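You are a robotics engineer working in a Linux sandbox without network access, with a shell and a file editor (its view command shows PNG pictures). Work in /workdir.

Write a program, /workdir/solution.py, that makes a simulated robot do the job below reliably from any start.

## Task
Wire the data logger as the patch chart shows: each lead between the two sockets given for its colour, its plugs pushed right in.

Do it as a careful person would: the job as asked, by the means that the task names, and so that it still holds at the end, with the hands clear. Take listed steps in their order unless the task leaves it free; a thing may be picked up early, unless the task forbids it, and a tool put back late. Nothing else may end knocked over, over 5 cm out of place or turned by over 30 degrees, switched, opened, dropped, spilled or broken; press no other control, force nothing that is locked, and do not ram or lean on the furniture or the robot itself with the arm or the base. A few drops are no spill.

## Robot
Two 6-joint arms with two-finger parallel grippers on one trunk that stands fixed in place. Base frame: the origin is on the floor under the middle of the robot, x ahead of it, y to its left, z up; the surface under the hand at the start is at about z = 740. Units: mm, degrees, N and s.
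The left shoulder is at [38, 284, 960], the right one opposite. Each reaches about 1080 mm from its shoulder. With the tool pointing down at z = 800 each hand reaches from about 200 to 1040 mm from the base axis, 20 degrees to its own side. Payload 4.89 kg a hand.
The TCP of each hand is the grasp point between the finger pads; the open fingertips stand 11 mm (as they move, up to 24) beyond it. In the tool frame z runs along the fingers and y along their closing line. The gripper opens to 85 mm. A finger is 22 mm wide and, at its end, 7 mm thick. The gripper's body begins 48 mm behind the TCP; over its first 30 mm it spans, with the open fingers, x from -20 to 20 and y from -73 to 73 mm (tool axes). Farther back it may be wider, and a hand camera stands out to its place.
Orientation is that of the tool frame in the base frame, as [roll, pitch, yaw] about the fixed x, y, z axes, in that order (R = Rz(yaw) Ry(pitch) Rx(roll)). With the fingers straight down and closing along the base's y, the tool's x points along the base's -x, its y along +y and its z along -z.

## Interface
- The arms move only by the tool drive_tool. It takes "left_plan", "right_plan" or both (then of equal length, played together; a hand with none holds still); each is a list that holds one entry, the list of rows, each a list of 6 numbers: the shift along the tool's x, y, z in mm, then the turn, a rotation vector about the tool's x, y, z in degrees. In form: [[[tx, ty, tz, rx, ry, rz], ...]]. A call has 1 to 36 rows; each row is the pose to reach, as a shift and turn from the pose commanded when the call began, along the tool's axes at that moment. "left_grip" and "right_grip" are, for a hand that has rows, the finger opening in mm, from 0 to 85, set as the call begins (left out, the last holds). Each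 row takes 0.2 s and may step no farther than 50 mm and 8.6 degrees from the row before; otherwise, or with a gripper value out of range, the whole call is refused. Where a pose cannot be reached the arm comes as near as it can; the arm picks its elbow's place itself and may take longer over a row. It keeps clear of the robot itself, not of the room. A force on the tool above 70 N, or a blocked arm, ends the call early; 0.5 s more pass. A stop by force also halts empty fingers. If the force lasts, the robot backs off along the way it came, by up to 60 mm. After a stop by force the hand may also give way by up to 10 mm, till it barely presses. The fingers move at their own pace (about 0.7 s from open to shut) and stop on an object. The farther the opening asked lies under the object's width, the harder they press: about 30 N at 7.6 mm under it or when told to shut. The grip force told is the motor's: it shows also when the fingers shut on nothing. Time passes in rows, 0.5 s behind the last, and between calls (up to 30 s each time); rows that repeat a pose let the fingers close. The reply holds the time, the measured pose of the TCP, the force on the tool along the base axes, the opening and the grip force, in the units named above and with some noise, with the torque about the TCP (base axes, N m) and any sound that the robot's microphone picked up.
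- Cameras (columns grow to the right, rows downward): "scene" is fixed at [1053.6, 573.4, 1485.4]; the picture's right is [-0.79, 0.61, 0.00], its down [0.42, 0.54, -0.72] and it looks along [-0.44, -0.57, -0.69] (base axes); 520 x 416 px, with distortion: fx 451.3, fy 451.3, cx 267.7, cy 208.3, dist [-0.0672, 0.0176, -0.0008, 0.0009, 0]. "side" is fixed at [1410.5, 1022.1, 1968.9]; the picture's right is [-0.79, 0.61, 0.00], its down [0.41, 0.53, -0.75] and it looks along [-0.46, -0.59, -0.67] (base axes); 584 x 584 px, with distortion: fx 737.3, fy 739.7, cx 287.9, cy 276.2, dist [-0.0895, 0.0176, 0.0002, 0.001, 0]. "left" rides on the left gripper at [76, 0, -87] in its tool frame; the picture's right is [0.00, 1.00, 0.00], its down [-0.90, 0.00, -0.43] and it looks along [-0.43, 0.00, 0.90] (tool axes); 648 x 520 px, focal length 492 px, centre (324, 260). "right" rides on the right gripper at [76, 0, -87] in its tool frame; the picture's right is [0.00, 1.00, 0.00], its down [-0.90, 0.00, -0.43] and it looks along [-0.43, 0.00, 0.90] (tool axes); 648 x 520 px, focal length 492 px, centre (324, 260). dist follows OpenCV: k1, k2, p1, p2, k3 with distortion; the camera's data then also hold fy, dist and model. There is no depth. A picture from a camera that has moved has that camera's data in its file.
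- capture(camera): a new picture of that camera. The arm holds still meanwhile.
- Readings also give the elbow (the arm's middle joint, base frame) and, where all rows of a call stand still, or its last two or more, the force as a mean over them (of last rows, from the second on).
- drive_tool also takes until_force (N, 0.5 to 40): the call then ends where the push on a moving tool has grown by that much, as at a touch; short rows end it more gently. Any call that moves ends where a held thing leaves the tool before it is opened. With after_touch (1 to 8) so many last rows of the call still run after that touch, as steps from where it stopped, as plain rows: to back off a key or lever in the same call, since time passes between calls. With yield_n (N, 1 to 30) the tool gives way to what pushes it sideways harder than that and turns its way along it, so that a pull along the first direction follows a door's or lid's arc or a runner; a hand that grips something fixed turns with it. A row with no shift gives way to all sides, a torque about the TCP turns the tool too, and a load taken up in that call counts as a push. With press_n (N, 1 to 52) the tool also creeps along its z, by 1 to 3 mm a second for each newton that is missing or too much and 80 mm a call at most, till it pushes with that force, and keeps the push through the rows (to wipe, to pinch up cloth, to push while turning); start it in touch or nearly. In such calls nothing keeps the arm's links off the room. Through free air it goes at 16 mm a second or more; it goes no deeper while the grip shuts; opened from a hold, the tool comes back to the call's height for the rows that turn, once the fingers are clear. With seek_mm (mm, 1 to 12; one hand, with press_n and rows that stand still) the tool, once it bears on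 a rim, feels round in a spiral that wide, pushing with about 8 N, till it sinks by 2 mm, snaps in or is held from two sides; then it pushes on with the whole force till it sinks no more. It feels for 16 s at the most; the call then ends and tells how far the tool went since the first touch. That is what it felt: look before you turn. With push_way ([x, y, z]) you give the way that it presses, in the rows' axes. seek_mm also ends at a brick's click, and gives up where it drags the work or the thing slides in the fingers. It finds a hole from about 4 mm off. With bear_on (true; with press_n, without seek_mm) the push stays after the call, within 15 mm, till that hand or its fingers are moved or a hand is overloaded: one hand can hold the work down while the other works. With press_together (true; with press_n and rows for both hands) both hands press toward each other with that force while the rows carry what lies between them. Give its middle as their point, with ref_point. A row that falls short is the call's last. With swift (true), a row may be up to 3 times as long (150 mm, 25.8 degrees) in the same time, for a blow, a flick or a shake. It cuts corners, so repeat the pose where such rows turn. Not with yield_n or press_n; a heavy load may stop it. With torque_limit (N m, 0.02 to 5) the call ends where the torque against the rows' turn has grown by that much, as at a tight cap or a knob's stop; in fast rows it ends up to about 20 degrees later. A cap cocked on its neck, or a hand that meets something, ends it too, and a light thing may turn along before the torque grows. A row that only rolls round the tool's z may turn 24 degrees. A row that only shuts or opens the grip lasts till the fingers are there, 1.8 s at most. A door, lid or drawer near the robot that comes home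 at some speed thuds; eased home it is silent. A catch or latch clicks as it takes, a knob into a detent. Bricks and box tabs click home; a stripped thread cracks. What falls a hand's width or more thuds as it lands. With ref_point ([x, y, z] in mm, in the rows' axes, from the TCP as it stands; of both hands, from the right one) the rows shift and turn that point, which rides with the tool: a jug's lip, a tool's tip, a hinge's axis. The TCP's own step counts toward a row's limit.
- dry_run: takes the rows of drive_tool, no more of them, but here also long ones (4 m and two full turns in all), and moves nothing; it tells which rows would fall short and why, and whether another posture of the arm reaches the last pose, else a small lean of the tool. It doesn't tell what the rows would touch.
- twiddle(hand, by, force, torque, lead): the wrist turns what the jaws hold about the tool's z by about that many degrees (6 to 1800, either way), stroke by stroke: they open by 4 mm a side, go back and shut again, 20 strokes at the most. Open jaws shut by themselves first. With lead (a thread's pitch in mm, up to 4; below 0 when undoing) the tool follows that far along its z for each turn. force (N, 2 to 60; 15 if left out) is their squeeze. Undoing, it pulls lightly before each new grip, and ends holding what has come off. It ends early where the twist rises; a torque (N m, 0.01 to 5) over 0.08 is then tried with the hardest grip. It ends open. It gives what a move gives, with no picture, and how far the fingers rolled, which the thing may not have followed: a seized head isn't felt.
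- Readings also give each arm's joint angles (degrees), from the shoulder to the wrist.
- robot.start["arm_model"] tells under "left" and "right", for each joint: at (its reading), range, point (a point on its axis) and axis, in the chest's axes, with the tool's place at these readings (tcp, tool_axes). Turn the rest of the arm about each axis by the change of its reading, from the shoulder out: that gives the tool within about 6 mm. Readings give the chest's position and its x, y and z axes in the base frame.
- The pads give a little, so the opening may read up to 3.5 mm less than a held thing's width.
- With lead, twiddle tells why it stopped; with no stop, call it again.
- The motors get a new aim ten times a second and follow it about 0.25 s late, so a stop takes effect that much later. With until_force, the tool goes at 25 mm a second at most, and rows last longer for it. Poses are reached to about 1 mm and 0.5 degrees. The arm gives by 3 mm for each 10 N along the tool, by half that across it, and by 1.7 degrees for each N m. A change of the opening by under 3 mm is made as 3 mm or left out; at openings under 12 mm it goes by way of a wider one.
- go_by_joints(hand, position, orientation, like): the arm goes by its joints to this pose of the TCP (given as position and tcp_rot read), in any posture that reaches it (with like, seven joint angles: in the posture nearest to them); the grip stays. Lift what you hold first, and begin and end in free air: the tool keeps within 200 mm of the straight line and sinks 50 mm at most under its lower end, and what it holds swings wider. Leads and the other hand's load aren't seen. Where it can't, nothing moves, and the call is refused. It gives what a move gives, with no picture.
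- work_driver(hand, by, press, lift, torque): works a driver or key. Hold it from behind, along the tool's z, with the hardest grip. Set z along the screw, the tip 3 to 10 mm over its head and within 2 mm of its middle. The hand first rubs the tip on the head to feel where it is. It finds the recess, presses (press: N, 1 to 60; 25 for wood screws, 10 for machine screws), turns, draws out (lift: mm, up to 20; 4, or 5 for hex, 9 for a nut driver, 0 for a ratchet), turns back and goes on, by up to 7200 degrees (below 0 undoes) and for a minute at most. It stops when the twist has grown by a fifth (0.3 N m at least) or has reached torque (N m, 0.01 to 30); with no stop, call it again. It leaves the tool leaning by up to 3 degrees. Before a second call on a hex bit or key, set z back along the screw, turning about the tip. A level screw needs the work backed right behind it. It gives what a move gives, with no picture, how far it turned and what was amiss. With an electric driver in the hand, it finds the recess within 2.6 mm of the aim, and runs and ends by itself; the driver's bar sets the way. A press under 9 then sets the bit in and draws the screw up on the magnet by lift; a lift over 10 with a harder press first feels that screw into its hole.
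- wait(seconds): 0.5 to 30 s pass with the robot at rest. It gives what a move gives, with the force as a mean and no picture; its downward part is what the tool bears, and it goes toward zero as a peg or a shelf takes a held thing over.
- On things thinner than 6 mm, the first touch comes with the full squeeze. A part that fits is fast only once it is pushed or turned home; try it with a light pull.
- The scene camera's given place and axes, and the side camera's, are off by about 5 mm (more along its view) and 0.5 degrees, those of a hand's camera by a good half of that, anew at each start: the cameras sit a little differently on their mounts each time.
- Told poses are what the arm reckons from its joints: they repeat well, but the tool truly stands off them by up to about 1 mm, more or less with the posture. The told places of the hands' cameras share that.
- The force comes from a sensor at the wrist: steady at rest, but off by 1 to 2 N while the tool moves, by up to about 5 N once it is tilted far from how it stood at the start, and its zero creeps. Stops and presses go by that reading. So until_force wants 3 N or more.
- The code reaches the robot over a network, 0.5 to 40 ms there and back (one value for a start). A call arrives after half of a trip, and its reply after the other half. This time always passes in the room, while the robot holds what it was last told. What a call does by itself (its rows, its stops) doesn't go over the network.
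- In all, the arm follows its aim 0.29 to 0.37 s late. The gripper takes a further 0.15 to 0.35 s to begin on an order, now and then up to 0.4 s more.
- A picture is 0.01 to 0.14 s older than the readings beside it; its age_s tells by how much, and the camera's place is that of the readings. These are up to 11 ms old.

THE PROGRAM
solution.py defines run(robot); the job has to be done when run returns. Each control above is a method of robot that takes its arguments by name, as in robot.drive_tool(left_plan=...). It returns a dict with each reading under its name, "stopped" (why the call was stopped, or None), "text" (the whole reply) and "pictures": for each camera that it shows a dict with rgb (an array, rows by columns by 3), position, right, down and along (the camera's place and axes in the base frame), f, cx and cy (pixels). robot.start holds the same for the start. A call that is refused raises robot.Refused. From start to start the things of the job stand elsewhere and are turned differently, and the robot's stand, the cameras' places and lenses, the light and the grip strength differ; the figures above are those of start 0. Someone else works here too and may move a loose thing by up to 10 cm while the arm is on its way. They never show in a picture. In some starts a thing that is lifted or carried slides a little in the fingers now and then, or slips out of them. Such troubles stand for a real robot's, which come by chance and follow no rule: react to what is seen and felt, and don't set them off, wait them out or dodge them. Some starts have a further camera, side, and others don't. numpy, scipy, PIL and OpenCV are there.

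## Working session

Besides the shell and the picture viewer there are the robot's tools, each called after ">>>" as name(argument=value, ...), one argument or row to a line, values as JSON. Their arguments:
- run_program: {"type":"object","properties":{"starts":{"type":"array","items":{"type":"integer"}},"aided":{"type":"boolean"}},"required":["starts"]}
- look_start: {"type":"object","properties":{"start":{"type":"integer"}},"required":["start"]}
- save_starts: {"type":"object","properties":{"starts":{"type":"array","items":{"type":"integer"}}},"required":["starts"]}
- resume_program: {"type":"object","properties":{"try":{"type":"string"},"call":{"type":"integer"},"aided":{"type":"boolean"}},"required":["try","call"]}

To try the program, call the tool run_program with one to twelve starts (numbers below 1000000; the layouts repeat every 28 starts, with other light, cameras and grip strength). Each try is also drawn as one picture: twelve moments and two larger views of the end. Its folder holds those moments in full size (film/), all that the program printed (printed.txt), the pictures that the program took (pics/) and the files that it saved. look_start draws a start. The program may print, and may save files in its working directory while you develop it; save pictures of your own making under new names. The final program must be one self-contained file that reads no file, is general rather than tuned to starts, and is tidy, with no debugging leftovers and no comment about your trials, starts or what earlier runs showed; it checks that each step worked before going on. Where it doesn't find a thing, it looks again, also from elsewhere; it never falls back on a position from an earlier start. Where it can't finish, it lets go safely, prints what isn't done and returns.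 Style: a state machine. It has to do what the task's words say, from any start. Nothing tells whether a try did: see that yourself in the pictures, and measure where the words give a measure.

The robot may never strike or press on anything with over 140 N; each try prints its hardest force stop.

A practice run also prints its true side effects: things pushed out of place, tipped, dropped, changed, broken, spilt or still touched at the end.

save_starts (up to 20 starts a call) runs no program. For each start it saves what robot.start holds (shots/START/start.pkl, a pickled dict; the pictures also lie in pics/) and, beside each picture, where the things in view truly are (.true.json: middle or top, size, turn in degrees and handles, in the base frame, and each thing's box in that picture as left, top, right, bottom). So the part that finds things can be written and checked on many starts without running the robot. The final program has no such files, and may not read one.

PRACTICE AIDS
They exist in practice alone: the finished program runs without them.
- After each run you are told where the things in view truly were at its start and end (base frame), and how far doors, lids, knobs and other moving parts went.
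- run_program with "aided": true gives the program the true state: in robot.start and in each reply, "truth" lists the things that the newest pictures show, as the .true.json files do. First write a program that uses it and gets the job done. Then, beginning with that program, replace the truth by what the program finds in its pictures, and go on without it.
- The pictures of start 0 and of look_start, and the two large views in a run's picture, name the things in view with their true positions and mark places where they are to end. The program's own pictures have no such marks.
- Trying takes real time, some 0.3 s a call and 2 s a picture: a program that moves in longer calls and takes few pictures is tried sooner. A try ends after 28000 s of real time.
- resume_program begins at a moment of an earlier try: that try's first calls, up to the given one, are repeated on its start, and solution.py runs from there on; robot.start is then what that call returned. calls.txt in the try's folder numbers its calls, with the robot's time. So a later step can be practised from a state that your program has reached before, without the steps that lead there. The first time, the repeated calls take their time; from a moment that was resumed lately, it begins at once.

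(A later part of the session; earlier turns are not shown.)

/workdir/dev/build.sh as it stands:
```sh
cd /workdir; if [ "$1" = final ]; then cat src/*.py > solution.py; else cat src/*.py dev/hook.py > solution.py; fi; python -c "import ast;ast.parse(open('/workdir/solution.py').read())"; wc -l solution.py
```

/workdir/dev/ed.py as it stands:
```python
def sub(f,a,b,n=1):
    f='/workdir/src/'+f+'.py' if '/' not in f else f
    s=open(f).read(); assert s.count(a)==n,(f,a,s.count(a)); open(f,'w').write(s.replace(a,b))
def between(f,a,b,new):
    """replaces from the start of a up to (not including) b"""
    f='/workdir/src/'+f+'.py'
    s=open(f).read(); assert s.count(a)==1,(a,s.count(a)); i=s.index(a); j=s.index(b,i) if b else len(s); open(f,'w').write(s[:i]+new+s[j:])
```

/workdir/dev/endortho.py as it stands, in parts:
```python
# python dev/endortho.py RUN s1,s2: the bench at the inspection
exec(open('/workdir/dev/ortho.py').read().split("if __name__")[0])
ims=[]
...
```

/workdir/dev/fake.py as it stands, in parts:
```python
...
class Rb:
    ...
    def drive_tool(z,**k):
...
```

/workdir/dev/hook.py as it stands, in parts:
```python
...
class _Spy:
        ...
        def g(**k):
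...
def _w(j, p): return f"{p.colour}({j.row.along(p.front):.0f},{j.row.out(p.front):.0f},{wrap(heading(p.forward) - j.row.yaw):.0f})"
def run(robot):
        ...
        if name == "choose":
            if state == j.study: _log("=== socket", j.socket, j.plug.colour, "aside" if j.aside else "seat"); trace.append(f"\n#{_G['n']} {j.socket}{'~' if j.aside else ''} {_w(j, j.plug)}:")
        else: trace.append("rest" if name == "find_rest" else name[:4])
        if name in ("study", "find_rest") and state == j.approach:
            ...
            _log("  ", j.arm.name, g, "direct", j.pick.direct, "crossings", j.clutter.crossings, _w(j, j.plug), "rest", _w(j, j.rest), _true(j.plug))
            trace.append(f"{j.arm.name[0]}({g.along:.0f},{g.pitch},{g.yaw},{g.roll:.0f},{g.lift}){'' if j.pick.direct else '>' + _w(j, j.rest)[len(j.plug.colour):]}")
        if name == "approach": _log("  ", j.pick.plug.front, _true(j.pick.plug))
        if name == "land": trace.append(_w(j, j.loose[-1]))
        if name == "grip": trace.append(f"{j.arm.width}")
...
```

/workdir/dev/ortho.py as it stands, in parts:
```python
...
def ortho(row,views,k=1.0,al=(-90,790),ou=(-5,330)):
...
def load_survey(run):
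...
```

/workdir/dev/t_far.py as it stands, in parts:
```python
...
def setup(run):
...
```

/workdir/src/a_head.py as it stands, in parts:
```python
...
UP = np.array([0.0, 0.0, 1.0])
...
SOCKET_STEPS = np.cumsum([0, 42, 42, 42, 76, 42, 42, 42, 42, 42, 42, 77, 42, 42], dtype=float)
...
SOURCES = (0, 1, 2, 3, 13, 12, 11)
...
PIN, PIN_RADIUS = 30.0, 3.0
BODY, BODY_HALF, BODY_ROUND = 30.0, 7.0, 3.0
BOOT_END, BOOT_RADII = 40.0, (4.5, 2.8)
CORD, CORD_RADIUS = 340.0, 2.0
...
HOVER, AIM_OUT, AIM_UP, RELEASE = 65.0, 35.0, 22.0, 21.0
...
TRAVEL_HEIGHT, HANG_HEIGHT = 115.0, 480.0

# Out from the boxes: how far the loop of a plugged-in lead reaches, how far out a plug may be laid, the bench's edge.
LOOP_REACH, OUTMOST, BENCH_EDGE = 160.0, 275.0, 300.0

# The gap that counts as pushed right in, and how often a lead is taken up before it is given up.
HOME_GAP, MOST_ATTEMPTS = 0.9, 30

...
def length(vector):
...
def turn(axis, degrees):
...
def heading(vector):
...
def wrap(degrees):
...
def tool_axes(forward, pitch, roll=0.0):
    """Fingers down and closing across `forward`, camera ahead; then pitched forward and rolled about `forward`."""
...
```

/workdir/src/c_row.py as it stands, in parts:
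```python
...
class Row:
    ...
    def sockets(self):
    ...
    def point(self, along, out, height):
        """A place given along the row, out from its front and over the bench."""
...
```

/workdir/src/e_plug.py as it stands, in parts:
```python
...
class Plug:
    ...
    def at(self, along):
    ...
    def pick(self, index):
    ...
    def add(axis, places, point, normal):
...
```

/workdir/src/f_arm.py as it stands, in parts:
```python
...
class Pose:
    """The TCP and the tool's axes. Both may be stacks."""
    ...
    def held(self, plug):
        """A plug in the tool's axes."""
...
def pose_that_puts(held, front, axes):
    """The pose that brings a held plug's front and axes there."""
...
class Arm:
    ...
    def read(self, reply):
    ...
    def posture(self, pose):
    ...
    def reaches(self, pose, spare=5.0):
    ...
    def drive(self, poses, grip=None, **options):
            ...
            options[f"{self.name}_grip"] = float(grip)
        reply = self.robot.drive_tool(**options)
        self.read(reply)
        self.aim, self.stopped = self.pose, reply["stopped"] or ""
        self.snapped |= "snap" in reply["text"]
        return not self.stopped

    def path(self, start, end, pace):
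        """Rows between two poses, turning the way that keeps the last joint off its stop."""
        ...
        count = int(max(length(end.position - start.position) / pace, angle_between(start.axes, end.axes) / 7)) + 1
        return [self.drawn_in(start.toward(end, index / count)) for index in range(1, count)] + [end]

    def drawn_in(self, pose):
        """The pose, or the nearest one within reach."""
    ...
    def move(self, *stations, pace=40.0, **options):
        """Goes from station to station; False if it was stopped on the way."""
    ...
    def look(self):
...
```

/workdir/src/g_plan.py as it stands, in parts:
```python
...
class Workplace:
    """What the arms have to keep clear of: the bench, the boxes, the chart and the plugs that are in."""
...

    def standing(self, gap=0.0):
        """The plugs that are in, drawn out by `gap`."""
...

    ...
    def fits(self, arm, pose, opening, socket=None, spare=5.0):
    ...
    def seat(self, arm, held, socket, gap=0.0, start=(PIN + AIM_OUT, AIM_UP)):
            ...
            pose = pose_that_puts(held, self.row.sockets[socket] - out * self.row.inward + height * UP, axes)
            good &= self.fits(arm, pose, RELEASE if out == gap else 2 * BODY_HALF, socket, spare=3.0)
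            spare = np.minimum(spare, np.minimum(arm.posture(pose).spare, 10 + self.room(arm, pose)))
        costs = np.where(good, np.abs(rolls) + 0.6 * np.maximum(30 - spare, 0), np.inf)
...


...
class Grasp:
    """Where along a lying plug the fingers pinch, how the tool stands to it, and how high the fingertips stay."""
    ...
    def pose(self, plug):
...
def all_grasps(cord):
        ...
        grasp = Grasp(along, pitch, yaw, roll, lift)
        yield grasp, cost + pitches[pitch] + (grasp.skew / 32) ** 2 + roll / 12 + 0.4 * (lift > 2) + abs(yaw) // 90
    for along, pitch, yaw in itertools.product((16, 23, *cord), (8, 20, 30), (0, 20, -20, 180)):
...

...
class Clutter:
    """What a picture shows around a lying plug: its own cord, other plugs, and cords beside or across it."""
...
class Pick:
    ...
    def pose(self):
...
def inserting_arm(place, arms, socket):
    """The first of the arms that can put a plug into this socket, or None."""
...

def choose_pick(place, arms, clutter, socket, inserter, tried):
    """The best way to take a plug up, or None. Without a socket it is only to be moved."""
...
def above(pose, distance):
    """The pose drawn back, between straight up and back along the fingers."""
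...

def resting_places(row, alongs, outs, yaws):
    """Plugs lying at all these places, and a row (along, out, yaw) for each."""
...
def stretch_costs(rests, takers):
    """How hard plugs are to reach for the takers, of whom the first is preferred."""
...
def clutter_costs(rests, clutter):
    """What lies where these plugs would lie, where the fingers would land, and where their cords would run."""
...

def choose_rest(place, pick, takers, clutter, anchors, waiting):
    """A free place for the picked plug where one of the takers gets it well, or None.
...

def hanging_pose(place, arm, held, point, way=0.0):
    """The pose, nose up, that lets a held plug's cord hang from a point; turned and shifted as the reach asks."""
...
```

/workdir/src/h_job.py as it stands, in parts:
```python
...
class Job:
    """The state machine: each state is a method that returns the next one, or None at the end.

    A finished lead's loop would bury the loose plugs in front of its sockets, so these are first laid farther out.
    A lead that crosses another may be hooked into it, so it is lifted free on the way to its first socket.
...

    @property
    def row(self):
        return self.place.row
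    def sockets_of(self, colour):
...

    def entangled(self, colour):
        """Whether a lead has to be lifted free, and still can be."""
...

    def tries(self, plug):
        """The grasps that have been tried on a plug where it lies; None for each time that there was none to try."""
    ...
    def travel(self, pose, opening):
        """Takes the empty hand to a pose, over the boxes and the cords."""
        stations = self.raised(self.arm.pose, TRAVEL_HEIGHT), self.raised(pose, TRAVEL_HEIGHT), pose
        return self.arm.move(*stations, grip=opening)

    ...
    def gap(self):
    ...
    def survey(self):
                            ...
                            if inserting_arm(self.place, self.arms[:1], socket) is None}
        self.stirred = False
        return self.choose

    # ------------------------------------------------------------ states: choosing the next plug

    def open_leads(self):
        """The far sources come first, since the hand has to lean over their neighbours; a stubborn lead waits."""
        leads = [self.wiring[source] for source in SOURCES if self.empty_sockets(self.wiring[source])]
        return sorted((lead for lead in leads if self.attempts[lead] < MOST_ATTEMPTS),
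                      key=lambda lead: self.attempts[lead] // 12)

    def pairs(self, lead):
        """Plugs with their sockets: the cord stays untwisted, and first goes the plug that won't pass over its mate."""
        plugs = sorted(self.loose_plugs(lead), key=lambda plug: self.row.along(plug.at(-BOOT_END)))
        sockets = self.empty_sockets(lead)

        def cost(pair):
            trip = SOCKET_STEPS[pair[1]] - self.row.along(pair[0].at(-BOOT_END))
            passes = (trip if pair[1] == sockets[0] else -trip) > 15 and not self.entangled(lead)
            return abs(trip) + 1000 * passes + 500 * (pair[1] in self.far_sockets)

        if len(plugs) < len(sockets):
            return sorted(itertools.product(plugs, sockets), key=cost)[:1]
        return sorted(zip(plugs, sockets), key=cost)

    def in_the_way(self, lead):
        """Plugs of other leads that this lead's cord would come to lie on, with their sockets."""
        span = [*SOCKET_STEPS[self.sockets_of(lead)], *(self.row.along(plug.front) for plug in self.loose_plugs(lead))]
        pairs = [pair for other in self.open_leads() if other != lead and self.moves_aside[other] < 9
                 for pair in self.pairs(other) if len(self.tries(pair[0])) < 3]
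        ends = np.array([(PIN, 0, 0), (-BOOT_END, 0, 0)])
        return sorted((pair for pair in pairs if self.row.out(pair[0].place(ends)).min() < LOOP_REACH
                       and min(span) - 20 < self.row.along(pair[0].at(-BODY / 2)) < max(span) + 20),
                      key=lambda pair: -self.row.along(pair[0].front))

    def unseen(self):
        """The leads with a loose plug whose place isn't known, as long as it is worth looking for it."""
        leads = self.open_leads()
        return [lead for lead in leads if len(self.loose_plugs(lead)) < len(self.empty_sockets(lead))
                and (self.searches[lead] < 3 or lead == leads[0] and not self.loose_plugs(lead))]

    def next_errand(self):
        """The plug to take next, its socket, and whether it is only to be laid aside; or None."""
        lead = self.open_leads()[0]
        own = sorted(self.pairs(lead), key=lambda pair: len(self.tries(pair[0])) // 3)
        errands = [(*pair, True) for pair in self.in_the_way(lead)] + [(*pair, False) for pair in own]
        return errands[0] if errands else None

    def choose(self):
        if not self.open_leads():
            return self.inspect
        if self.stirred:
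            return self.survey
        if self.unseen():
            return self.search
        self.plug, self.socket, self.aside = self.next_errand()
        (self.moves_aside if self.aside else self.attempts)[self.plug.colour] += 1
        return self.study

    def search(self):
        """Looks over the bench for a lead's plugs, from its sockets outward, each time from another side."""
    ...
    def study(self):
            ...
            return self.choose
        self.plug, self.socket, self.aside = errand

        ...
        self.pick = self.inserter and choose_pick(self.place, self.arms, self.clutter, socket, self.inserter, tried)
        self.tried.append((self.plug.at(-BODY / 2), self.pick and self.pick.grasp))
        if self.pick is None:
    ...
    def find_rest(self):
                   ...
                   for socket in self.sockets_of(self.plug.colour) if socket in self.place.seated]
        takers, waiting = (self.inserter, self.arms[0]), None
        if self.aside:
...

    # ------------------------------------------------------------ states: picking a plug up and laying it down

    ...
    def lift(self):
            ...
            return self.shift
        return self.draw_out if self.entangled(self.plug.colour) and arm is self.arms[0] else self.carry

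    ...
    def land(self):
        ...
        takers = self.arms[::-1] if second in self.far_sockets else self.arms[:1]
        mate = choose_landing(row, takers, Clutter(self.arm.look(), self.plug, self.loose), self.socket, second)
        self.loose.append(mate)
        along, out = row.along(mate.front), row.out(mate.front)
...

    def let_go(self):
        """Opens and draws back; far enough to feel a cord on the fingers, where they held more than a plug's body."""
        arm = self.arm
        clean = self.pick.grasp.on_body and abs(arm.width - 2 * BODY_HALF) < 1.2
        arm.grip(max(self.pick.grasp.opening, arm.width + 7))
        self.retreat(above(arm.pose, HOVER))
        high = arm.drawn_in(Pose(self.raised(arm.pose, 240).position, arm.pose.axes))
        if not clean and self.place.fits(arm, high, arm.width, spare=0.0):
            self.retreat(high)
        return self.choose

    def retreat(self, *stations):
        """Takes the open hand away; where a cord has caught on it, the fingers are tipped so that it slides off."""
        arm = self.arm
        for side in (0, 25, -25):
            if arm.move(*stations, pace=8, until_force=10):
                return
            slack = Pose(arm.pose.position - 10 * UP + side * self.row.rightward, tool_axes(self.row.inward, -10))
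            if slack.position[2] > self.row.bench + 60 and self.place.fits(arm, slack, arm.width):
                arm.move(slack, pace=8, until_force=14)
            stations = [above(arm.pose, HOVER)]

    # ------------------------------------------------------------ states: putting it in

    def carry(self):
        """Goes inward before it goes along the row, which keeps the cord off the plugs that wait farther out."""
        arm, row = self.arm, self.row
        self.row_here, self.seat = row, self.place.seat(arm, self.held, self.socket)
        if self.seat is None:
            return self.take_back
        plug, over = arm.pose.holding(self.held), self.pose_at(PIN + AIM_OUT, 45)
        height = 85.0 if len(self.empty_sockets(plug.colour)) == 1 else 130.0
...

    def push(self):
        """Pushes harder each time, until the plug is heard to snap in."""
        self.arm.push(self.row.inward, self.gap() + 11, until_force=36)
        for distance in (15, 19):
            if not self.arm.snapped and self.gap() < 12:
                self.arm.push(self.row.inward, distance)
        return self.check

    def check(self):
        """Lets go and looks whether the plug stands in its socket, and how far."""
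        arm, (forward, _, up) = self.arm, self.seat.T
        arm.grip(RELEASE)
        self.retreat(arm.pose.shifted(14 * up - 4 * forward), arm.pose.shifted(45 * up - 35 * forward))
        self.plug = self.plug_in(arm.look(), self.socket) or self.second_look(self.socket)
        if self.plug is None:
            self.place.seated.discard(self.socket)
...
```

```bash
cd /workdir; cp -r src dev/src_016; cat > /tmp/e.py <<'E'
import sys;sys.path.insert(0,'/workdir/dev')
from ed import *
# ---- head
sub('a_head','''# Out from the boxes: how far the loop of a plugged-in lead reaches, how far out a plug may be laid, the bench's edge.
LOOP_REACH, OUTMOST, BENCH_EDGE = 160.0, 275.0, 300.0''','''# Out from the boxes: how far a plug may be laid, and the bench's edge.
OUTMOST, BENCH_EDGE = 275.0, 300.0''')
sub('a_head','''# The gap that counts as pushed right in, and how often a lead is taken up before it is given up.
HOME_GAP, MOST_ATTEMPTS = 0.9, 30''','''# The gap that counts as pushed right in, the gap from which a plug counts as jammed, and the tries for a lead.
HOME_GAP, JAMMED_GAP, MOST_ATTEMPTS = 0.9, 12.0, 30''')
# ---- arm
sub('f_arm','''        reply = self.robot.drive_tool(**options)
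''','''        try:
            reply = self.robot.drive_tool(**options)
        except self.robot.Refused:
            self.stopped = "refused"
            return False
''')
sub('f_arm','''for index in range(1, count)] + [end]''','''for index in range(1, count + 1)]''')
# ---- plan
sub('g_plan','''socket, spare=3.0)
            spare =''','''socket,
                              spare=3.0 if height == 0 else -20.0)
            spare =''')
sub('g_plan','''0.4 * (lift > 2)''','''1.2 * (lift > 2)''')
sub('g_plan','''def choose_pick(''','''def within_reach(arms, plug):
    """Whether an arm gets its fingers round the body of a lying plug."""
    return any(arm.reaches(Grasp(-21, pitch, yaw).pose(plug))
               for arm in arms for pitch in (30, 50) for yaw in (0, 30, -30, 180))


def choose_pick(''')
sub('g_plan','''def resting_places(''','''class Loop:
    """The part of the bench that a lead's cord encloses once it is plugged in, or sweeps on its way there."""

    def __init__(self, row, sockets, plugs):
        ends = SOCKET_STEPS[sockets]
        swept = [*ends, *(row.along(plug.at(-BOOT_END)) for plug in plugs)]
        self.row, self.spans = row, [(min(alongs), max(alongs)) for alongs in (ends, swept)]
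        self.reach = 0.95 * np.sqrt(max(CORD ** 2 - np.ptp(ends) ** 2, 0.0)) / 2

    def depth(self, plug):
        """About how far inside a plug lies, with room for the fingers round its body; below 0 it is outside."""
        points, room = plug.place(np.array([(PIN, 0, 0), (0, 0, 0), (-BODY, 0, 0)])), np.array([3.0, 20.0, 20.0])
        along, out = self.row.along(points), np.maximum(self.row.out(points) - BOOT_END, 0.0)
        depths = []
        for left, right in self.spans:
            aside = along - (left + right) / 2
            share = np.hypot(aside / ((right - left) / 2 + room), out / (self.reach + room))
            depths.append(np.hypot(aside, out) * (1 / np.maximum(share, 1e-6) - 1))
        return np.max(depths, axis=(0, -1))


def resting_places(''')
between('g_plan','def choose_rest(','def hanging_pose','''def place_costs(row, rests, clutter, loops):
    """What speaks against these places: clutter, the bench's edge, the boxes, and `loops`, each with its weight."""
    out = row.out(rests.at(-BODY)) - BODY
    costs = clutter_costs(rests, clutter) + np.interp(out, (70, 100, 130, 190, 230), (0.5, 0, 0, 1.0, 3.0))
    return costs + sum(weight * np.interp(loop.depth(rests), (-16, -6, 0, 60), (0, 0.15, 1, 2)) for weight, loop in loops)


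def choose_rest(place, pick, takers, clutter, anchors, loops, aside):
    """A free place near by for the picked plug, where one of the takers gets it well, or None."""
    row, plug = place.row, clutter.plug
    here = row.along(plug.at(-BODY))
    alongs = here + np.arange(-760, 761, 8)
    rests, (along, _, yaw) = resting_places(row, alongs[(alongs > -70) & (alongs < min(here + 240, 720))],
                                            range(70, 231, 16), (0, 15, -15, 35, -35, 65, -65))
    poses = pose_that_puts(pick.grasp.held(pick.plug), rests.front + UP, rests.axes)
    swing = np.abs(pick.arm.posture(poses).twist - pick.arm.posture(pick.pose).twist)
    good = place.fits(pick.arm, poses, RELEASE) & (row.out(rests.at(-BOOT_END)) < OUTMOST) & (swing < 170)
    for anchor in anchors:
        good &= np.linalg.norm(rests.at(-BOOT_END) - anchor, axis=1) < CORD - 50
    costs = (1 if aside else 4) * stretch_costs(rests, takers) + place_costs(row, rests, clutter, loops)
    costs += swing / 200 + (yaw / 50) ** 2 + np.abs(along - here) / 60
    for mate in (other for other in clutter.others if other.colour == plug.colour):
        there = row.along(mate.at(-BODY))
        costs += 2.0 * ((along - there) * (here - there) < 0) + np.maximum(np.abs(along - there) - 130, 0) / 30
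    costs = np.where(good, costs, np.inf)
    return replace(rests.pick(costs.argmin()), colour=plug.colour) if np.isfinite(costs.min()) else None


def choose_landing(row, takers, clutter, loops, first, second):
    """A roomy place for a dangling plug: beside the socket of its mate, which goes in first, and toward its own."""
    rests, (along, out, _) = resting_places(row, np.arange(0, 700, 8), (110, 130, 150, 170, 190), (0, 30, -30))
    first, second = SOCKET_STEPS[[first, second]]
    costs = 1.5 * np.minimum(stretch_costs(rests, takers), 10) + place_costs(row, rests, clutter, loops)
    costs += np.abs(along - second) / 300 + 1.0 * ((along - first) * (second - first) < 0)
    costs += np.maximum(np.hypot(along - first, out) - (CORD - 70), 0) / 20
    costs += np.maximum(70 - np.abs(along - first), 0) / 20
    roomy = np.minimum(costs, 12).reshape(-1, 5, 3).mean(axis=2).astype(np.float32)
    return replace(rests.pick(3 * cv2.GaussianBlur(roomy, (1, 7), 0).argmin()), colour=clutter.plug.colour)


''')
# ---- job
between('h_job','''    A finished lead's loop would''','''    @property
    def row''','''    A finished lead's loop buries the loose plugs in front of its sockets. So the leads go in the order that buries
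    the fewest, and these are first laid aside. A lead that crosses another may be hooked into it, so it is lifted
    free on the way to its first socket; so is one whose second plug couldn't stay where it lies.
    """

    def __init__(self, robot):
        self.arms = Arm(robot, "left"), Arm(robot, "right")
        self.arm, self.place, self.sightings, self.wiring, self.order = self.arms[0], None, [], {}, []
        self.loose, self.tried, self.loose_fits, self.contacts, self.far_sockets = [], [], set(), set(), set()
        self.attempts, self.searches, self.moves_aside, self.draws, self.pushes = (Counter() for _ in range(5))
        self.looks, self.inspections, self.stirred, self.snagged = 0, 0, True, False
        self.plug = self.socket = self.inserter = self.clutter = self.pick = self.rest = None
        self.held = self.seat = self.row_here = self.trail = None

''')
between('h_job','    def entangled(','    def tries(','''    def loop(self, colour):
        return Loop(self.row, self.sockets_of(colour), self.loose_plugs(colour))

    def loops_around(self, colour):
        """The loops that a lead's plugs keep out of, with their weights: those to come before it, and those in place."""
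        earlier = itertools.takewhile(lambda lead: lead != colour, self.open_leads())
        return ([(6.0, self.loop(lead)) for lead in earlier]
                + [(0.8, self.loop(lead)) for lead in self.order if not self.empty_sockets(lead)])

''')
sub('h_job','''        stations = self.raised(self.arm.pose, TRAVEL_HEIGHT), self.raised(pose, TRAVEL_HEIGHT), pose
''','''        if self.snagged:
            self.rise_clear()
        stations = self.raised(self.arm.pose, TRAVEL_HEIGHT), self.raised(pose, TRAVEL_HEIGHT), pose
''')
sub('h_job','''        self.stirred = False
        return self.choose
''','''        self.order, self.stirred = self.best_order(), False
        return self.choose

    def best_order(self):
        """The order of the leads that buries the fewest loose plugs and leaves every socket within reach."""
        def harm(first, second):
            depths = [self.loop(first).depth(plug) for plug in self.loose_plugs(second)]
            blocked = any(inserting_arm(self.place.taken(taken), self.arms, socket) is None
                          for socket in self.empty_sockets(second) for taken in self.empty_sockets(first)
                          if abs(socket - taken) == 1)
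            return 30 * blocked + sum(1 + depth / 25 for depth in depths if depth > 0)

        leads = [self.wiring[source] for source in SOURCES]
        harms = {pair: harm(*pair) for pair in itertools.permutations(leads, 2)}
        return min(itertools.permutations(leads), key=lambda order: sum(map(harms.get, itertools.combinations(order, 2))))
''')
sub('g_plan','''    def standing(self''','''    def taken(self, socket):
        """The place as it will be once a plug is in this socket."""
        place = Workplace(self.row)
        place.card, place.seated = self.card, self.seated | {socket}
        return place

    def standing(self''')
between('h_job','    def open_leads(','    def unseen(','''    def open_leads(self):
        """In their order, but a lead that is begun comes first, and a stubborn one waits."""
        leads = [lead for lead in self.order if self.empty_sockets(lead) and self.attempts[lead] < MOST_ATTEMPTS]
        return sorted(leads, key=lambda lead: (self.attempts[lead] // 18, len(self.empty_sockets(lead))))

    def mate(self, plug):
        return next((other for other in self.loose_plugs(plug.colour) if other is not plug), None)

    def trouble(self, plug, socket):
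        """What speaks against beginning here: the mate would be covered, dragged or out of reach, the cord twisted."""
        mate = self.mate(plug)
        if mate is None:
            return 0.0
        here, there = (self.row.along(each.at(-BOOT_END)) for each in (plug, mate))
        target, side = SOCKET_STEPS[socket], np.sign(there - here)
        drag = length(mate.at(-BOOT_END) - self.row.point(target, PIN + AIM_OUT + BOOT_END, 0)) - (CORD - 90)
        twisted = (SOCKET_STEPS[self.sockets_of(plug.colour)].mean() - target) * side < 0
        return (3.0 * ((target - here) * side > 15) + max(drag, 0.0) / 30 + 1.5 * twisted
                + 5.0 * (not within_reach(self.arms, mate)))

    def must_hang(self, plug, socket):
        """Whether the lead has to be lifted free on the way to this socket, and still can be."""
        untouched = {lead for lead in self.order if len(self.empty_sockets(lead)) == 2}
        crossed = any(plug.colour in pair and pair <= untouched for pair in self.contacts)
        return (plug.colour in untouched and self.draws[plug.colour] < 3 and socket not in self.far_sockets
                and (crossed or self.trouble(plug, socket) > 2.5))

    def best_pair(self, lead):
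        """The plug of a lead that goes in next and its socket, or None."""
        def cost(pair):
            plug, socket = pair
            return ((2.5 if self.must_hang(plug, socket) else self.trouble(plug, socket))
                    + abs(SOCKET_STEPS[socket] - self.row.along(plug.front)) / 300 + 3 * (socket in self.far_sockets)
                    + 6 * (not within_reach(self.arms, plug)) + 4 * (len(self.tries(plug)) // 3))

        return min(itertools.product(self.loose_plugs(lead), self.empty_sockets(lead)), key=cost, default=None)

    def in_the_way(self, lead):
        """Plugs that this lead's loop would bury, the outermost first; one out of reach may stay if its mate isn't."""
        def movable(plug):
            return (self.moves_aside[plug.colour] < 7 and len(self.tries(plug)) < 3
                    and (within_reach(self.arms, plug) or not within_reach(self.arms, self.mate(plug) or plug)))

        depth = self.loop(lead).depth
        return sorted((plug for plug in self.loose if plug.colour != lead and depth(plug) > 0 and movable(plug)),
                      key=depth)

''')
between('h_job','    def next_errand(','    def search(','''    def next_errand(self):
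        """The plug to take next and its socket, which is None where it is only to be laid aside; or None."""
        lead = self.open_leads()[0]
        return next(((plug, None) for plug in self.in_the_way(lead)), None) or self.best_pair(lead)

    def choose(self):
        if not self.open_leads():
            return self.inspect
        if self.stirred:
            return self.survey
        if self.unseen():
            return self.search
        self.plug, self.socket = self.next_errand()
        (self.moves_aside if self.socket is None else self.attempts)[self.plug.colour] += 1
        return self.study

''')
between('h_job','        self.plug, self.socket, self.aside = errand','        self.tried.append','''        self.plug, self.socket = errand

        others = [plug for plug in self.loose + plugs if plug is not self.plug]
        self.clutter = Clutter(view, self.plug, others + self.place.standing() + self.place.standing(20.0))
        self.note_contacts(self.clutter)
        self.hanging = self.socket is not None and self.must_hang(self.plug, self.socket)
        self.inserter = self.arms[0] if self.socket is None else inserting_arm(self.place, self.arms, self.socket)
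        tried = list(filter(None, self.tries(self.plug)))
        self.pick = self.inserter and choose_pick(self.place, self.arms, self.clutter, self.socket, self.inserter, tried)
''')
sub('h_job','self.looks, self.inspections, self.stirred, self.snagged = 0, 0, True, False','self.looks, self.inspections, self.stirred, self.hanging, self.snagged = 0, 0, True, False, False')
between('h_job','        takers, waiting = (self.inserter','''    # ------------------------------------------------------------ states: picking''','''        takers, loops, aside = (self.inserter, self.arms[0]), self.loops_around(self.plug.colour), self.socket is None
        self.rest = choose_rest(self.place, self.pick, takers, self.clutter, anchors, loops, aside)
        if self.rest:
            view = self.look_at(self.rest.at(-BOOT_END), 320, 0, 0)
            clutter = Clutter(view, self.plug, self.clutter.others)
            self.rest = choose_rest(self.place, self.pick, takers, clutter, anchors, loops, aside)
        return self.approach if self.rest else self.choose

''')
sub('h_job','''self.draw_out if self.entangled(self.plug.colour) and arm is self.arms[0] else self.carry''','''self.draw_out if self.hanging else self.carry''')
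sub('h_job','''        mate = choose_landing(row, takers, Clutter(self.arm.look(), self.plug, self.loose), self.socket, second)
''','''        clutter = Clutter(self.arm.look(), self.plug, self.loose)
        mate = choose_landing(row, takers, clutter, self.loops_around(colour), self.socket, second)
''')
between('h_job','    def let_go(','''    # ------------------------------------------------------------ states: putting''','''    def let_go(self):
        """Opens and draws back; far enough to feel a cord on the fingers, where they held more than a plug's body."""
        arm = self.arm
        clean = self.pick.grasp.on_body and abs(arm.width - 2 * BODY_HALF) < 1.2
        arm.grip(max(self.pick.grasp.opening, arm.width + 7))
        self.retreat(above(arm.pose, HOVER))
        if not clean:
            self.rise_clear()
        return self.choose

    def rise_clear(self):
        """Goes higher than a cord could follow."""
        high = self.arm.drawn_in(self.raised(self.arm.pose, 240))
        if self.place.fits(self.arm, high, self.arm.width, spare=0.0):
            self.retreat(high)

    def retreat(self, *stations):
        """Takes the open hand away. A cord that has caught on it is given slack, and the fingers tip to shed it."""
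        arm, row = self.arm, self.row
        for inward, side, pitch in ((25, 0, 5), (0, 0, -15), (15, 30, 5), (15, -30, 5), (-25, 0, 35)):
            self.snagged = not arm.move(*stations, pace=8, until_force=10)
            if not self.snagged:
                return
            position = arm.pose.position + inward * row.inward + side * row.rightward
            position[2] = max(position[2] - 25, row.bench + 45)
            slack = Pose(position, tool_axes(row.inward, pitch))
            if self.place.fits(arm, slack, arm.width):
                arm.move(slack, pace=8, until_force=14)
            stations = [above(arm.pose, HOVER)]

''')
between('h_job','    def push(self):','    def check(self):','''    def push(self):
        """Pushes harder each time, until the plug is heard to snap in. One that jams on the way is taken anew."""
        arm = self.arm
        arm.push(self.row.inward, self.gap() + 11, until_force=36)
        for distance in (15, 19):
            if not arm.snapped and self.gap() < JAMMED_GAP:
                arm.push(self.row.inward, distance)
        if arm.snapped or arm.width < BODY_HALF + 5:
            return self.check
        plug = self.plug_in(arm.look(), self.socket)
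        if plug:
            self.held = arm.pose.held(plug)
        return self.withdraw if self.gap() > JAMMED_GAP else self.check

''')
sub('/workdir/dev/hook.py','''"aside" if j.aside else "seat"); trace.append(f"\\n#{_G['n']} {j.socket}{'~' if j.aside else ''} {_w(j, j.plug)}:")''','''"aside" if j.socket is None else "seat"); trace.append(f"\\n#{_G['n']} {'~' if j.socket is None else j.socket} {_w(j, j.plug)}:")''')
sub('/workdir/dev/hook.py','''        if name == "land": trace''','''        if name == "survey": trace.append("".join(l[0] if l != "grey" else "G" for l in j.open_leads()))
        if name == "land": trace''')
sub('/workdir/dev/hook.py','''{j.arm.name[0]}({g.along''','''{j.pick.arm.name[0]}({g.along''')
E
python /tmp/e.py && grep -n "self.order\|aside\b" src/h_job.py | head -30
```

```text
9:    the fewest, and these are first laid aside. A lead that crosses another may be hooked into it, so it is lifted
15:        self.arm, self.place, self.sightings, self.wiring, self.order = self.arms[0], None, [], {}, []
17:        self.attempts, self.searches, self.moves_aside, self.draws, self.pushes = (Counter() for _ in range(5))
42:                + [(0.8, self.loop(lead)) for lead in self.order if not self.empty_sockets(lead)])
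187:        self.order, self.stirred = self.best_order(), False
207:        leads = [lead for lead in self.order if self.empty_sockets(lead) and self.attempts[lead] < MOST_ATTEMPTS]
227:        untouched = {lead for lead in self.order if len(self.empty_sockets(lead)) == 2}
245:            return (self.moves_aside[plug.colour] < 7 and len(self.tries(plug)) < 3
259:        """The plug to take next and its socket, which is None where it is only to be laid aside; or None."""
271:        (self.moves_aside if self.socket is None else self.attempts)[self.plug.colour] += 1
282:        for aside, out in ((0, 160), (-190, 160), (190, 160), (0, 60), (-380, 160), (380, 160), (0, 270)):
283:            if -130 < middle + aside < SOCKET_STEPS[-1] + 160:
284:                self.note_plugs(self.look_at(self.row.point(middle + aside, out, 0), 290, way, tilt))
318:        takers, loops, aside = (self.inserter, self.arms[0]), self.loops_around(self.plug.colour), self.socket is None
319:        self.rest = choose_rest(self.place, self.pick, takers, self.clutter, anchors, loops, aside)
323:            self.rest = choose_rest(self.place, self.pick, takers, clutter, anchors, loops, aside)
418:        if all(self.hang(along + side * aside, out + outward, height) for aside, outward, height in path):
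```

```bash
cd /workdir; cat > dev/t_order.py <<'E'
exec(open('/workdir/dev/ortho.py').read().split("if __name__")[0])
from t_far import R,setup
W={0:'red',5:'red',1:'yellow',4:'yellow',2:'green',7:'green',3:'blue',6:'blue',8:'orange',12:'orange',9:'grey',13:'grey',10:'purple',11:'purple'}
def w(j,p): return f"{p.colour[:3]}({j.row.along(p.front):.0f},{j.row.out(p.front):.0f},{wrap(heading(p.forward) - j.row.yaw):.0f})"
for s in sys.argv[1].split(','):
    row,views=load_survey(f'014_start{s}');j=Job(R);j.place=Workplace(row);j.place.card=setup(f'016_start{s}').card;j.wiring=W
    for v in views[:3]:
        for p in j.note_plugs(v): j.note_contacts(Clutter(v,p))
    o=[];t0=time.time()
    while True:
        if j.stirred:
            j.far_sockets={k for k in set(W)-j.place.seated if inserting_arm(j.place,j.arms[:1],k) is None};j.order=j.best_order();j.stirred=False
            if not o: o.append(' '.join(l[:3] for l in j.order)+' |')
        if not j.open_leads(): break
        e=j.next_errand()
        if e is None: o.append('MISSING');break
        plug,socket=e
        v=min(views[:3],key=lambda v:abs(row.along(v.position)-row.along(plug.front)))
        if socket is None:
            j.moves_aside[plug.colour]+=1
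            c=Clutter(v,plug,[p for p in j.loose if p is not plug]);pick=choose_pick(j.place,j.arms,c,None,j.arms[0],[])
            rest=pick and choose_rest(j.place,pick,j.arms[:1],c,[],j.loops_around(plug.colour),True)
            o.append(f"{w(j,plug)}>{w(j,rest)[3:] if rest else None}")
            if rest: j.loose=[rest if p is plug else p for p in j.loose]
        else:
            hang=j.must_hang(plug,socket);o.append(f"{plug.colour[0]}{row.along(plug.front):.0f}:{socket}{'H' if hang else ''}{'R' if socket in j.far_sockets else ''}")
            j.loose=[p for p in j.loose if p is not plug];j.place.seated.add(socket);j.stirred=not j.empty_sockets(plug.colour)
    print(s,*o,f'{time.time()-t0:.0f}s')
E
python dev/t_order.py 0,1,4,6,7,11,14,15,16,18,19,20
```

```text
0 yel blu gre red pur ora gre | blu(212,62,-14)>(205,166,0) gre(55,122,4)>(50,182,0) y150:4H y100:1 b262:6 b205:3 r314:5 r364:0 g50:2 g3:7 ora(501,144,-20)>(371,151,15) p457:11 p405:10 o371:8 o550:12 g606:9 g660:13 5s
1 blu yel red gre pur ora gre | red(296,82,-7)>(283,203,35) yel(118,87,-2)>(108,134,0) b241:6H b197:3 y66:1H y108:4 r283:5 r347:0 g59:2 g10:7 ora(523,124,1)>(532,198,0) p455:11 p407:10 o576:12 o532:8 g646:9 g698:13 5s
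4 yel blu gre red ora pur gre | blu(212,129,35)>(229,134,0) gre(56,94,-5)>(44,187,35) y154:4 y102:1R b253:6H b229:3 r311:5 r358:0R g44:2H g5:7 pur(397,115,6)>(385,167,15) pur(449,109,7)>(445,215,15) o535:12 o483:8 g662:13 g708:9 p445:11 p385:10 6s
6 yel blu pur red gre ora gre | blu(210,52,2)>(219,134,0) y89:1 y138:4 b262:6 b219:3 gre(12,121,-23)>(9,151,15) r309:5H r359:0 g9:2H g-35:7 ora(562,79,-31)>(554,135,-15) ora(515,55,-30)>(500,231,-15) p456:10H p406:11 o554:12 o500:8 g654:13 g703:9 6s
7 yel blu gre red pur ora gre | gre(52,78,13)>(50,187,35) y153:4H y104:1R red(288,53,6)>(315,167,-15) b263:6 b221:3 red(340,47,6)>(367,102,0) g50:2H g1:7 r315:5 r367:0R ora(523,53,0)>(547,167,-15) p471:11 p419:10 o576:12 o547:8 g641:9 g691:13 6s
11 blu yel red gre pur ora gre | red(292,94,22)>(304,134,0) yel(145,130,26)>(158,199,15) b238:6H b187:3 gre(30,86,31)>(61,183,15) y158:4 y93:1 r304:5H r342:0 g61:2 g-16:7 ora(508,86,15)>(540,182,0) p450:11 p400:10 o558:12 o540:8 g646:13 g697:9 6s
14 yel blu red gre pur ora gre | gre(34,57,-5)>(22,155,35) y163:4 y111:1 red(265,51,-19)>(303,183,-15) b258:6H b210:3 gre(-18,52,-6)>(-30,155,35) r303:5 r314:0 g22:2 g-30:7 ora(530,81,-0)>(546,167,15) p448:11 p400:10 o582:12 o546:8 g661:13 g712:9 5s
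15 yel blu pur red gre ora gre | blu(201,78,1)>(210,150,0) y90:1H y141:4 b253:6 b210:3 gre(21,115,33)>(77,215,-15) r311:5 r360:0 g77:2 g-23:7 ora(511,127,2)>(520,215,-15) p455:11 p405:10 o563:12 o520:8 g641:13 g691:9 4s
16 yel blu red gre pur ora gre | blu(211,56,4)>(221,134,0) y152:4 y100:1 b263:6 b221:3 gre(-3,52,5)>(-1,135,15) r308:5 r360:0 g-1:2 g-55:7 ora(522,77,-4)>(407,155,35) p465:10H p417:11 o573:12 o407:8 g664:13 g711:9 4s
18 yel blu red gre pur ora gre | y157:4 y105:1 b267:6 b215:3 gre(25,113,-21)>(31,167,15) r305:5 r356:0 g31:2H g-22:7 ora(520,59,-9)>(531,183,-15) p452:11 p400:10 o571:12 o531:8 g634:9 g686:13 3s
19 blu yel red gre pur ora gre | yel(119,86,26)>(140,183,15) red(287,63,-2)>(294,150,0) b246:6H b195:3 y70:1 y140:4 gre(10,118,-12)>(12,151,15) r294:5 r339:0 g12:2 g-40:7 ora(525,63,-9)>(536,183,-15) p458:11 p406:10 o579:12 o536:8 g650:13 g694:9 5s
20 yel blu pur red gre ora gre | blu(207,111,11)>(213,150,0) gre(113,169,2)>(162,214,0) y126:4H y75:1R red(296,64,8)>(308,119,15) b258:6 b213:3 r308:5 r349:0R g162:7 g61:2 ora(529,62,5)>(563,167,15) p460:11 p408:10 o580:12 o563:8 g623:13 g674:9 6s
```

```bash
cd /workdir; cat > /tmp/e.py <<'E'
import sys;sys.path.insert(0,'/workdir/dev')
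from ed import *
sub('g_plan','''0.0)) / 2

    def depth''','''0.0)) / 2
        self.fullness = np.interp(np.ptp(ends), (80, 160, 200), (2.3, 2.0, 1.6))

    def depth''')
sub('g_plan','''            share = np.hypot(aside / ((right - left) / 2 + room), out / (self.reach + room))
''','''            share = np.linalg.norm([aside / ((right - left) / 2 + room), out / (self.reach + room)], self.fullness, 0)
''')
sub('g_plan','''    for mate in (other for other in clutter.others if other.colour == plug.colour):
        there = row.along(mate.at(-BODY))
        costs += 2.0 * ((along - there) * (here - there) < 0) + np.maximum(np.abs(along - there) - 130, 0) / 30
''','''    for other in (other for other in clutter.others if other.colour):
        there = row.along(other.at(-BODY))
        costs += 2.5 * ((along - there) * (here - there) < 0)
        costs += (other.colour == plug.colour) * np.maximum(np.abs(along - there) - 130, 0) / 30
''')
sub('h_job','''        others = [plug for plug in self.loose + plugs if plug is not self.plug]
''','''        others = list({id(plug): plug for plug in self.loose + plugs if plug is not self.plug}.values())
''')
E
python /tmp/e.py; python dev/t_order.py 0,1,4,6,7,11,14,15,16,18,19,20; sh dev/build.sh; python dev/fake.py 2 60 2>&1 | tail -8 | cut -c1-200
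```

```text
0 yel blu gre red pur ora gre | blu(212,62,-14)>(205,166,0) gre(55,122,4)>(50,182,0) y150:4H y100:1 b262:6 b205:3 r314:5 r364:0 g50:2 g3:7 ora(501,144,-20)>(476,235,-35) p457:11 p405:10 o550:12 o476:8 g606:9 g660:13 5s
1 blu yel red gre pur ora gre | red(296,82,-7)>(283,203,35) yel(118,87,-2)>(108,134,0) b241:6H b197:3 y66:1H y108:4 r283:5 r347:0 g59:2 g10:7 ora(523,124,1)>(540,199,15) p455:11 p407:10 o576:12 o540:8 g646:9 g698:13 5s
4 yel blu gre red ora pur gre | blu(212,129,35)>(229,134,0) gre(56,94,-5)>(44,187,35) y154:4 y102:1R b253:6H b229:3 r311:5 r358:0R g44:2H g5:7 pur(397,115,6)>(385,151,15) pur(449,109,7)>(445,199,15) o535:12 o483:8 g662:13 g708:9 p445:11 p385:10 5s
6 yel blu red gre pur ora gre | blu(210,52,2)>(219,134,0) y89:1 y138:4 b262:6 b219:3 gre(12,121,-23)>(9,151,15) r309:5H r359:0 g9:2H g-35:7 ora(562,79,-31)>(562,135,-15) ora(515,55,-30)>(508,231,-15) p456:10H p406:11 o562:12 o508:8 g654:13 g703:9 6s
7 yel blu red gre pur ora gre | gre(52,78,13)>(50,187,35) y153:4H y104:1R red(288,53,6)>(315,167,-15) b263:6 b221:3 r315:5 r340:0R g50:2H g1:7 ora(523,53,0)>(547,167,-15) p471:11 p419:10 o576:12 o547:8 g641:9 g691:13 5s
11 pur blu yel red gre ora gre | ora(508,86,15)>(548,182,0) p450:10H p400:11 red(292,94,22)>(304,134,0) yel(145,130,26)>(158,199,15) b238:6H b187:3 gre(30,86,31)>(61,183,15) y158:4 y93:1 r304:5 r342:0 g61:2 g-16:7 o558:12 o548:8 g646:13 g697:9 5s
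14 yel red blu gre pur ora gre | gre(34,57,-5)>(32,151,15) y163:4 y111:1 gre(-18,52,-6)>(-30,139,35) blu(210,118,-22)>(183,199,-15) r265:5H r314:0 b258:6 b183:3 g32:2 g-30:7 ora(530,81,-0)>(546,182,0) p448:11 p400:10 o582:12 o546:8 g661:13 g712:9 5s
15 yel blu red gre pur ora gre | blu(201,78,1)>(210,150,0) y90:1H y141:4 b253:6 b210:3 gre(21,115,33)>(28,139,35) r311:5 r360:0 g28:2 g-23:7 ora(511,127,2)>(528,214,0) p455:11 p405:10 o563:12 o528:8 g641:13 g691:9 5s
16 yel blu red gre pur ora gre | blu(211,56,4)>(221,134,0) y152:4 y100:1 b263:6 b221:3 gre(-3,52,5)>(14,139,35) r308:5 r360:0 g14:2 g-55:7 ora(522,77,-4)>(544,182,0) p465:10H p417:11 o573:12 o544:8 g664:13 g711:9 4s
18 yel blu red gre pur ora gre | y157:4 y105:1 b267:6 b215:3 gre(25,113,-21)>(31,151,15) r305:5 r356:0 g31:2H g-22:7 ora(520,59,-9)>(524,203,-35) p452:11 p400:10 o571:12 o524:8 g634:9 g686:13 4s
19 blu yel red gre pur ora gre | yel(119,86,26)>(140,183,15) red(287,63,-2)>(294,150,0) b246:6H b195:3 y70:1 y140:4 r294:5 r339:0 g10:2 g-40:7 ora(525,63,-9)>(536,183,-15) p458:11 p406:10 o579:12 o536:8 g650:13 g694:9 5s
20 yel blu red gre pur ora gre | blu(207,111,11)>(213,150,0) gre(113,169,2)>(162,214,0) y126:4H y75:1R red(296,64,8)>(308,119,15) b258:6 b213:3 r308:5 r349:0R g162:7 g61:2 ora(529,62,5)>(563,167,15) p460:11 p408:10 o580:12 o563:8 g623:13 g674:9 6s
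1956 solution.py
#61 1 yellow(95,50,-14): stud l(-21,30,15,0,1.3) appr grip 14.0 lift carr aim take put_ 
#83 1 yellow(95,50,-14): stud l(-21,22,15,0,1.3) appr grip 14.0 lift carr aim take put_ 
#105 1 yellow(95,50,-14): stud l(-21,40,15,0,1.3) appr grip 14.0 lift carr aim take put_ 
#127 4 yellow(145,62,-14): stud l(-21,30,0,0,1.3) appr grip 14.0 lift carr aim take put_ 
#149 4 yellow(145,62,-14): stud l(-21,22,0,0,1.3) appr grip 14.0 lift carr aim take put_ 
#171 4 yellow(145,62,-14): stud l(-21,40,0,0,1.3) appr grip 14.0 lift carr aim take put_ 
#193 1 yellow(95,50,-14):
```

```bash
cd /workdir; cat > /tmp/e.py <<'E'
import sys;sys.path.insert(0,'/workdir/dev')
from ed import *
between('h_job','    def in_the_way(','    def unseen(','''    def lies_clear(self, plug):
        """Whether a plug is within reach and stays outside all loops until its turn comes."""
        return (plug is not None and within_reach(self.arms, plug)
                and all(loop.depth(plug) < 0 for _, loop in self.loops_around(plug.colour)))

    def in_the_way(self, lead):
        """Plugs that this lead's loop would bury, the outermost first. An awkward one stays if its mate can free it."""
        def stays(plug):
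            awkward = self.tries(plug) or not within_reach(self.arms, plug)
            return (self.moves_aside[plug.colour] > 6 or len(self.tries(plug)) > 2
                    or awkward and self.lies_clear(self.mate(plug)))

        depth = self.loop(lead).depth
        return sorted((plug for plug in self.loose if plug.colour != lead and depth(plug) > 0 and not stays(plug)),
                      key=depth)

''')
sub('h_job','''        return (3.0 * ((target - here) * side > 15) + max(drag, 0.0) / 30 + 1.5 * twisted
                + 5.0 * (not within_reach(self.arms, mate)))''','''        return 3.0 * ((target - here) * side > 15) + max(drag, 0.0) / 30 + 1.5 * twisted + 5.0 * self.awkward(mate)''')
sub('h_job','''    def trouble(self''','''    def awkward(self, plug):
        """Whether a plug is out of reach, or well inside a loop that is there or will be before its turn."""
        return (not within_reach(self.arms, plug)
                or any(loop.depth(plug) > 8 for _, loop in self.loops_around(plug.colour)))

    def trouble(self''')
between('h_job','    def lies_clear(','    def unseen(','''    def can_be_freed(self, plug):
        """Whether a plug may be buried, since its mate can pull it out."""
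        return self.mate(plug) is not None and not self.awkward(self.mate(plug))

    def in_the_way(self, lead):
        """Plugs that this lead's loop would bury, the outermost first, but for those that are hard to move."""
        def stays(plug):
            hard = self.tries(plug) or not within_reach(self.arms, plug)
            return self.moves_aside[plug.colour] > 6 or len(self.tries(plug)) > 2 or hard and self.can_be_freed(plug)

        depth = self.loop(lead).depth
        return sorted((plug for plug in self.loose if plug.colour != lead and depth(plug) > 0 and not stays(plug)),
                      key=depth)

''')
sub('h_job','6 * (not within_reach(self.arms, plug)) + 4','6 * self.awkward(plug) + 4')
sub('h_job','the mate would be covered, dragged or out of reach, the cord twisted','the mate would be covered, dragged or awkward, the cord twisted')
sub('h_job','''        return self.approach if self.rest else self.choose
''','''        if self.rest is None or aside and self.row.out(self.rest.front) > SAFE_OUT and self.can_be_freed(self.plug):
            return self.choose
        return self.approach
''')
sub('a_head','''# Out from the boxes: how far a plug may be laid, and the bench's edge.
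OUTMOST, BENCH_EDGE = 275.0, 300.0''','''# Out from the boxes: how far a plug is safe from falling, how far its boot may be laid at need, the bench's edge.
SAFE_OUT, OUTMOST, BENCH_EDGE = 195.0, 275.0, 300.0''')
sub('/workdir/dev/t_order.py','''            o.append(f"{w(j,plug)}>''','''            j.tried.append((plug.at(-15),None))
            if rest and row.out(rest.front)>SAFE_OUT and j.can_be_freed(plug): rest=None
            o.append(f"{w(j,plug)}>''')
E
python /tmp/e.py; python dev/t_order.py 0,1,4,6,7,11,14,15,16,18,19,20; sh dev/build.sh; python dev/fake.py 2 30 2>&1 | tail -3 | cut -c1-200
```

```text
0 yel blu gre red pur ora gre | blu(212,62,-14)>(205,166,0) gre(55,122,4)>(50,182,0) y150:4H y100:1 b262:6 b205:3 r314:5 r364:0 g50:2 g3:7 ora(501,144,-20)>None p457:11 p405:10 o550:12H o501:8 g606:9 g660:13 4s
1 blu yel red gre pur ora gre | red(296,82,-7)>None yel(118,87,-2)>(108,134,0) b241:6H b197:3 y66:1H y108:4 r296:5 r347:0 g59:2 g10:7 ora(523,124,1)>None p455:11 p407:10 o576:12H o523:8 g646:9 g698:13 5s
4 yel blu gre red ora pur gre | blu(212,129,35)>(229,134,0) gre(56,94,-5)>(44,187,35) y154:4 y102:1R b253:6H b229:3 r311:5 r358:0R g44:2H g5:7 pur(397,115,6)>(385,151,15) pur(449,109,7)>None o535:12 o483:8 p385:10H p449:11 g662:13 g708:9 6s
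6 yel blu red gre pur ora gre | blu(210,52,2)>(219,134,0) y89:1 y138:4 b262:6 b219:3 gre(12,121,-23)>(9,151,15) r309:5H r359:0 g9:2H g-35:7 ora(562,79,-31)>(562,135,-15) ora(515,55,-30)>None p456:10H p406:11 o562:12H o515:8 g654:13 g703:9 6s
7 yel blu red gre pur ora gre | gre(52,78,13)>(50,187,35) y153:4H y104:1R red(288,53,6)>(315,167,-15) b263:6 b221:3 r315:5 r340:0R g50:2H g1:7 ora(523,53,0)>(547,167,-15) p471:11 p419:10 o576:12 o547:8 g641:9 g691:13 5s
11 pur blu yel red gre ora gre | ora(508,86,15)>(548,182,0) p450:10H p400:11 red(292,94,22)>(304,134,0) yel(145,130,26)>None b238:6H b187:3 gre(30,86,31)>(61,183,15) y93:1H y145:4 r304:5 r342:0 g61:2 g-16:7 o558:12 o548:8 g646:13 g697:9 6s
14 yel red blu gre pur ora gre | gre(34,57,-5)>(32,151,15) y163:4 y111:1 gre(-18,52,-6)>(-30,139,35) blu(210,118,-22)>None r265:5H r314:0 b258:6H b210:3 g32:2 g-30:7 ora(530,81,-0)>(546,182,0) p448:11 p400:10 o582:12 o546:8 g661:13 g712:9 5s
15 yel blu red gre pur ora gre | blu(201,78,1)>(210,150,0) y90:1H y141:4 b253:6 b210:3 gre(21,115,33)>(28,139,35) r311:5 r360:0 g28:2 g-23:7 ora(511,127,2)>None p455:11 p405:10 o563:12H o511:8 g641:13 g691:9 4s
16 yel blu red gre pur ora gre | blu(211,56,4)>(221,134,0) y152:4 y100:1 b263:6 b221:3 gre(-3,52,5)>(14,139,35) r308:5 r360:0 g14:2 g-55:7 ora(522,77,-4)>(544,182,0) p465:10H p417:11 o573:12 o544:8 g664:13 g711:9 5s
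18 yel blu red gre pur ora gre | y157:4 y105:1 b267:6 b215:3 gre(25,113,-21)>(31,151,15) r305:5 r356:0 g31:2H g-22:7 ora(520,59,-9)>None p452:11 p400:10 o571:12H o520:8 g634:9 g686:13 3s
19 blu yel red gre pur ora gre | yel(119,86,26)>(140,183,15) red(287,63,-2)>(294,150,0) b246:6H b195:3 y70:1 y140:4 r294:5 r339:0 g10:2 g-40:7 ora(525,63,-9)>(536,183,-15) p458:11 p406:10 o579:12 o536:8 g650:13 g694:9 5s
20 yel blu red gre pur ora gre | blu(207,111,11)>(213,150,0) gre(113,169,2)>None y126:4H y75:1R red(296,64,8)>(308,119,15) b258:6 b213:3 red(308,119,15)>(316,182,0) g61:2H g113:7 r316:5 r349:0R ora(529,62,5)>(563,167,15) p460:11 p408:10 o580:12 o563:8 g623:13 g674:9 7s
1966 solution.py
find read surv ybgrpoG sear sear sear 
#61 1 yellow(95,50,-14):
```

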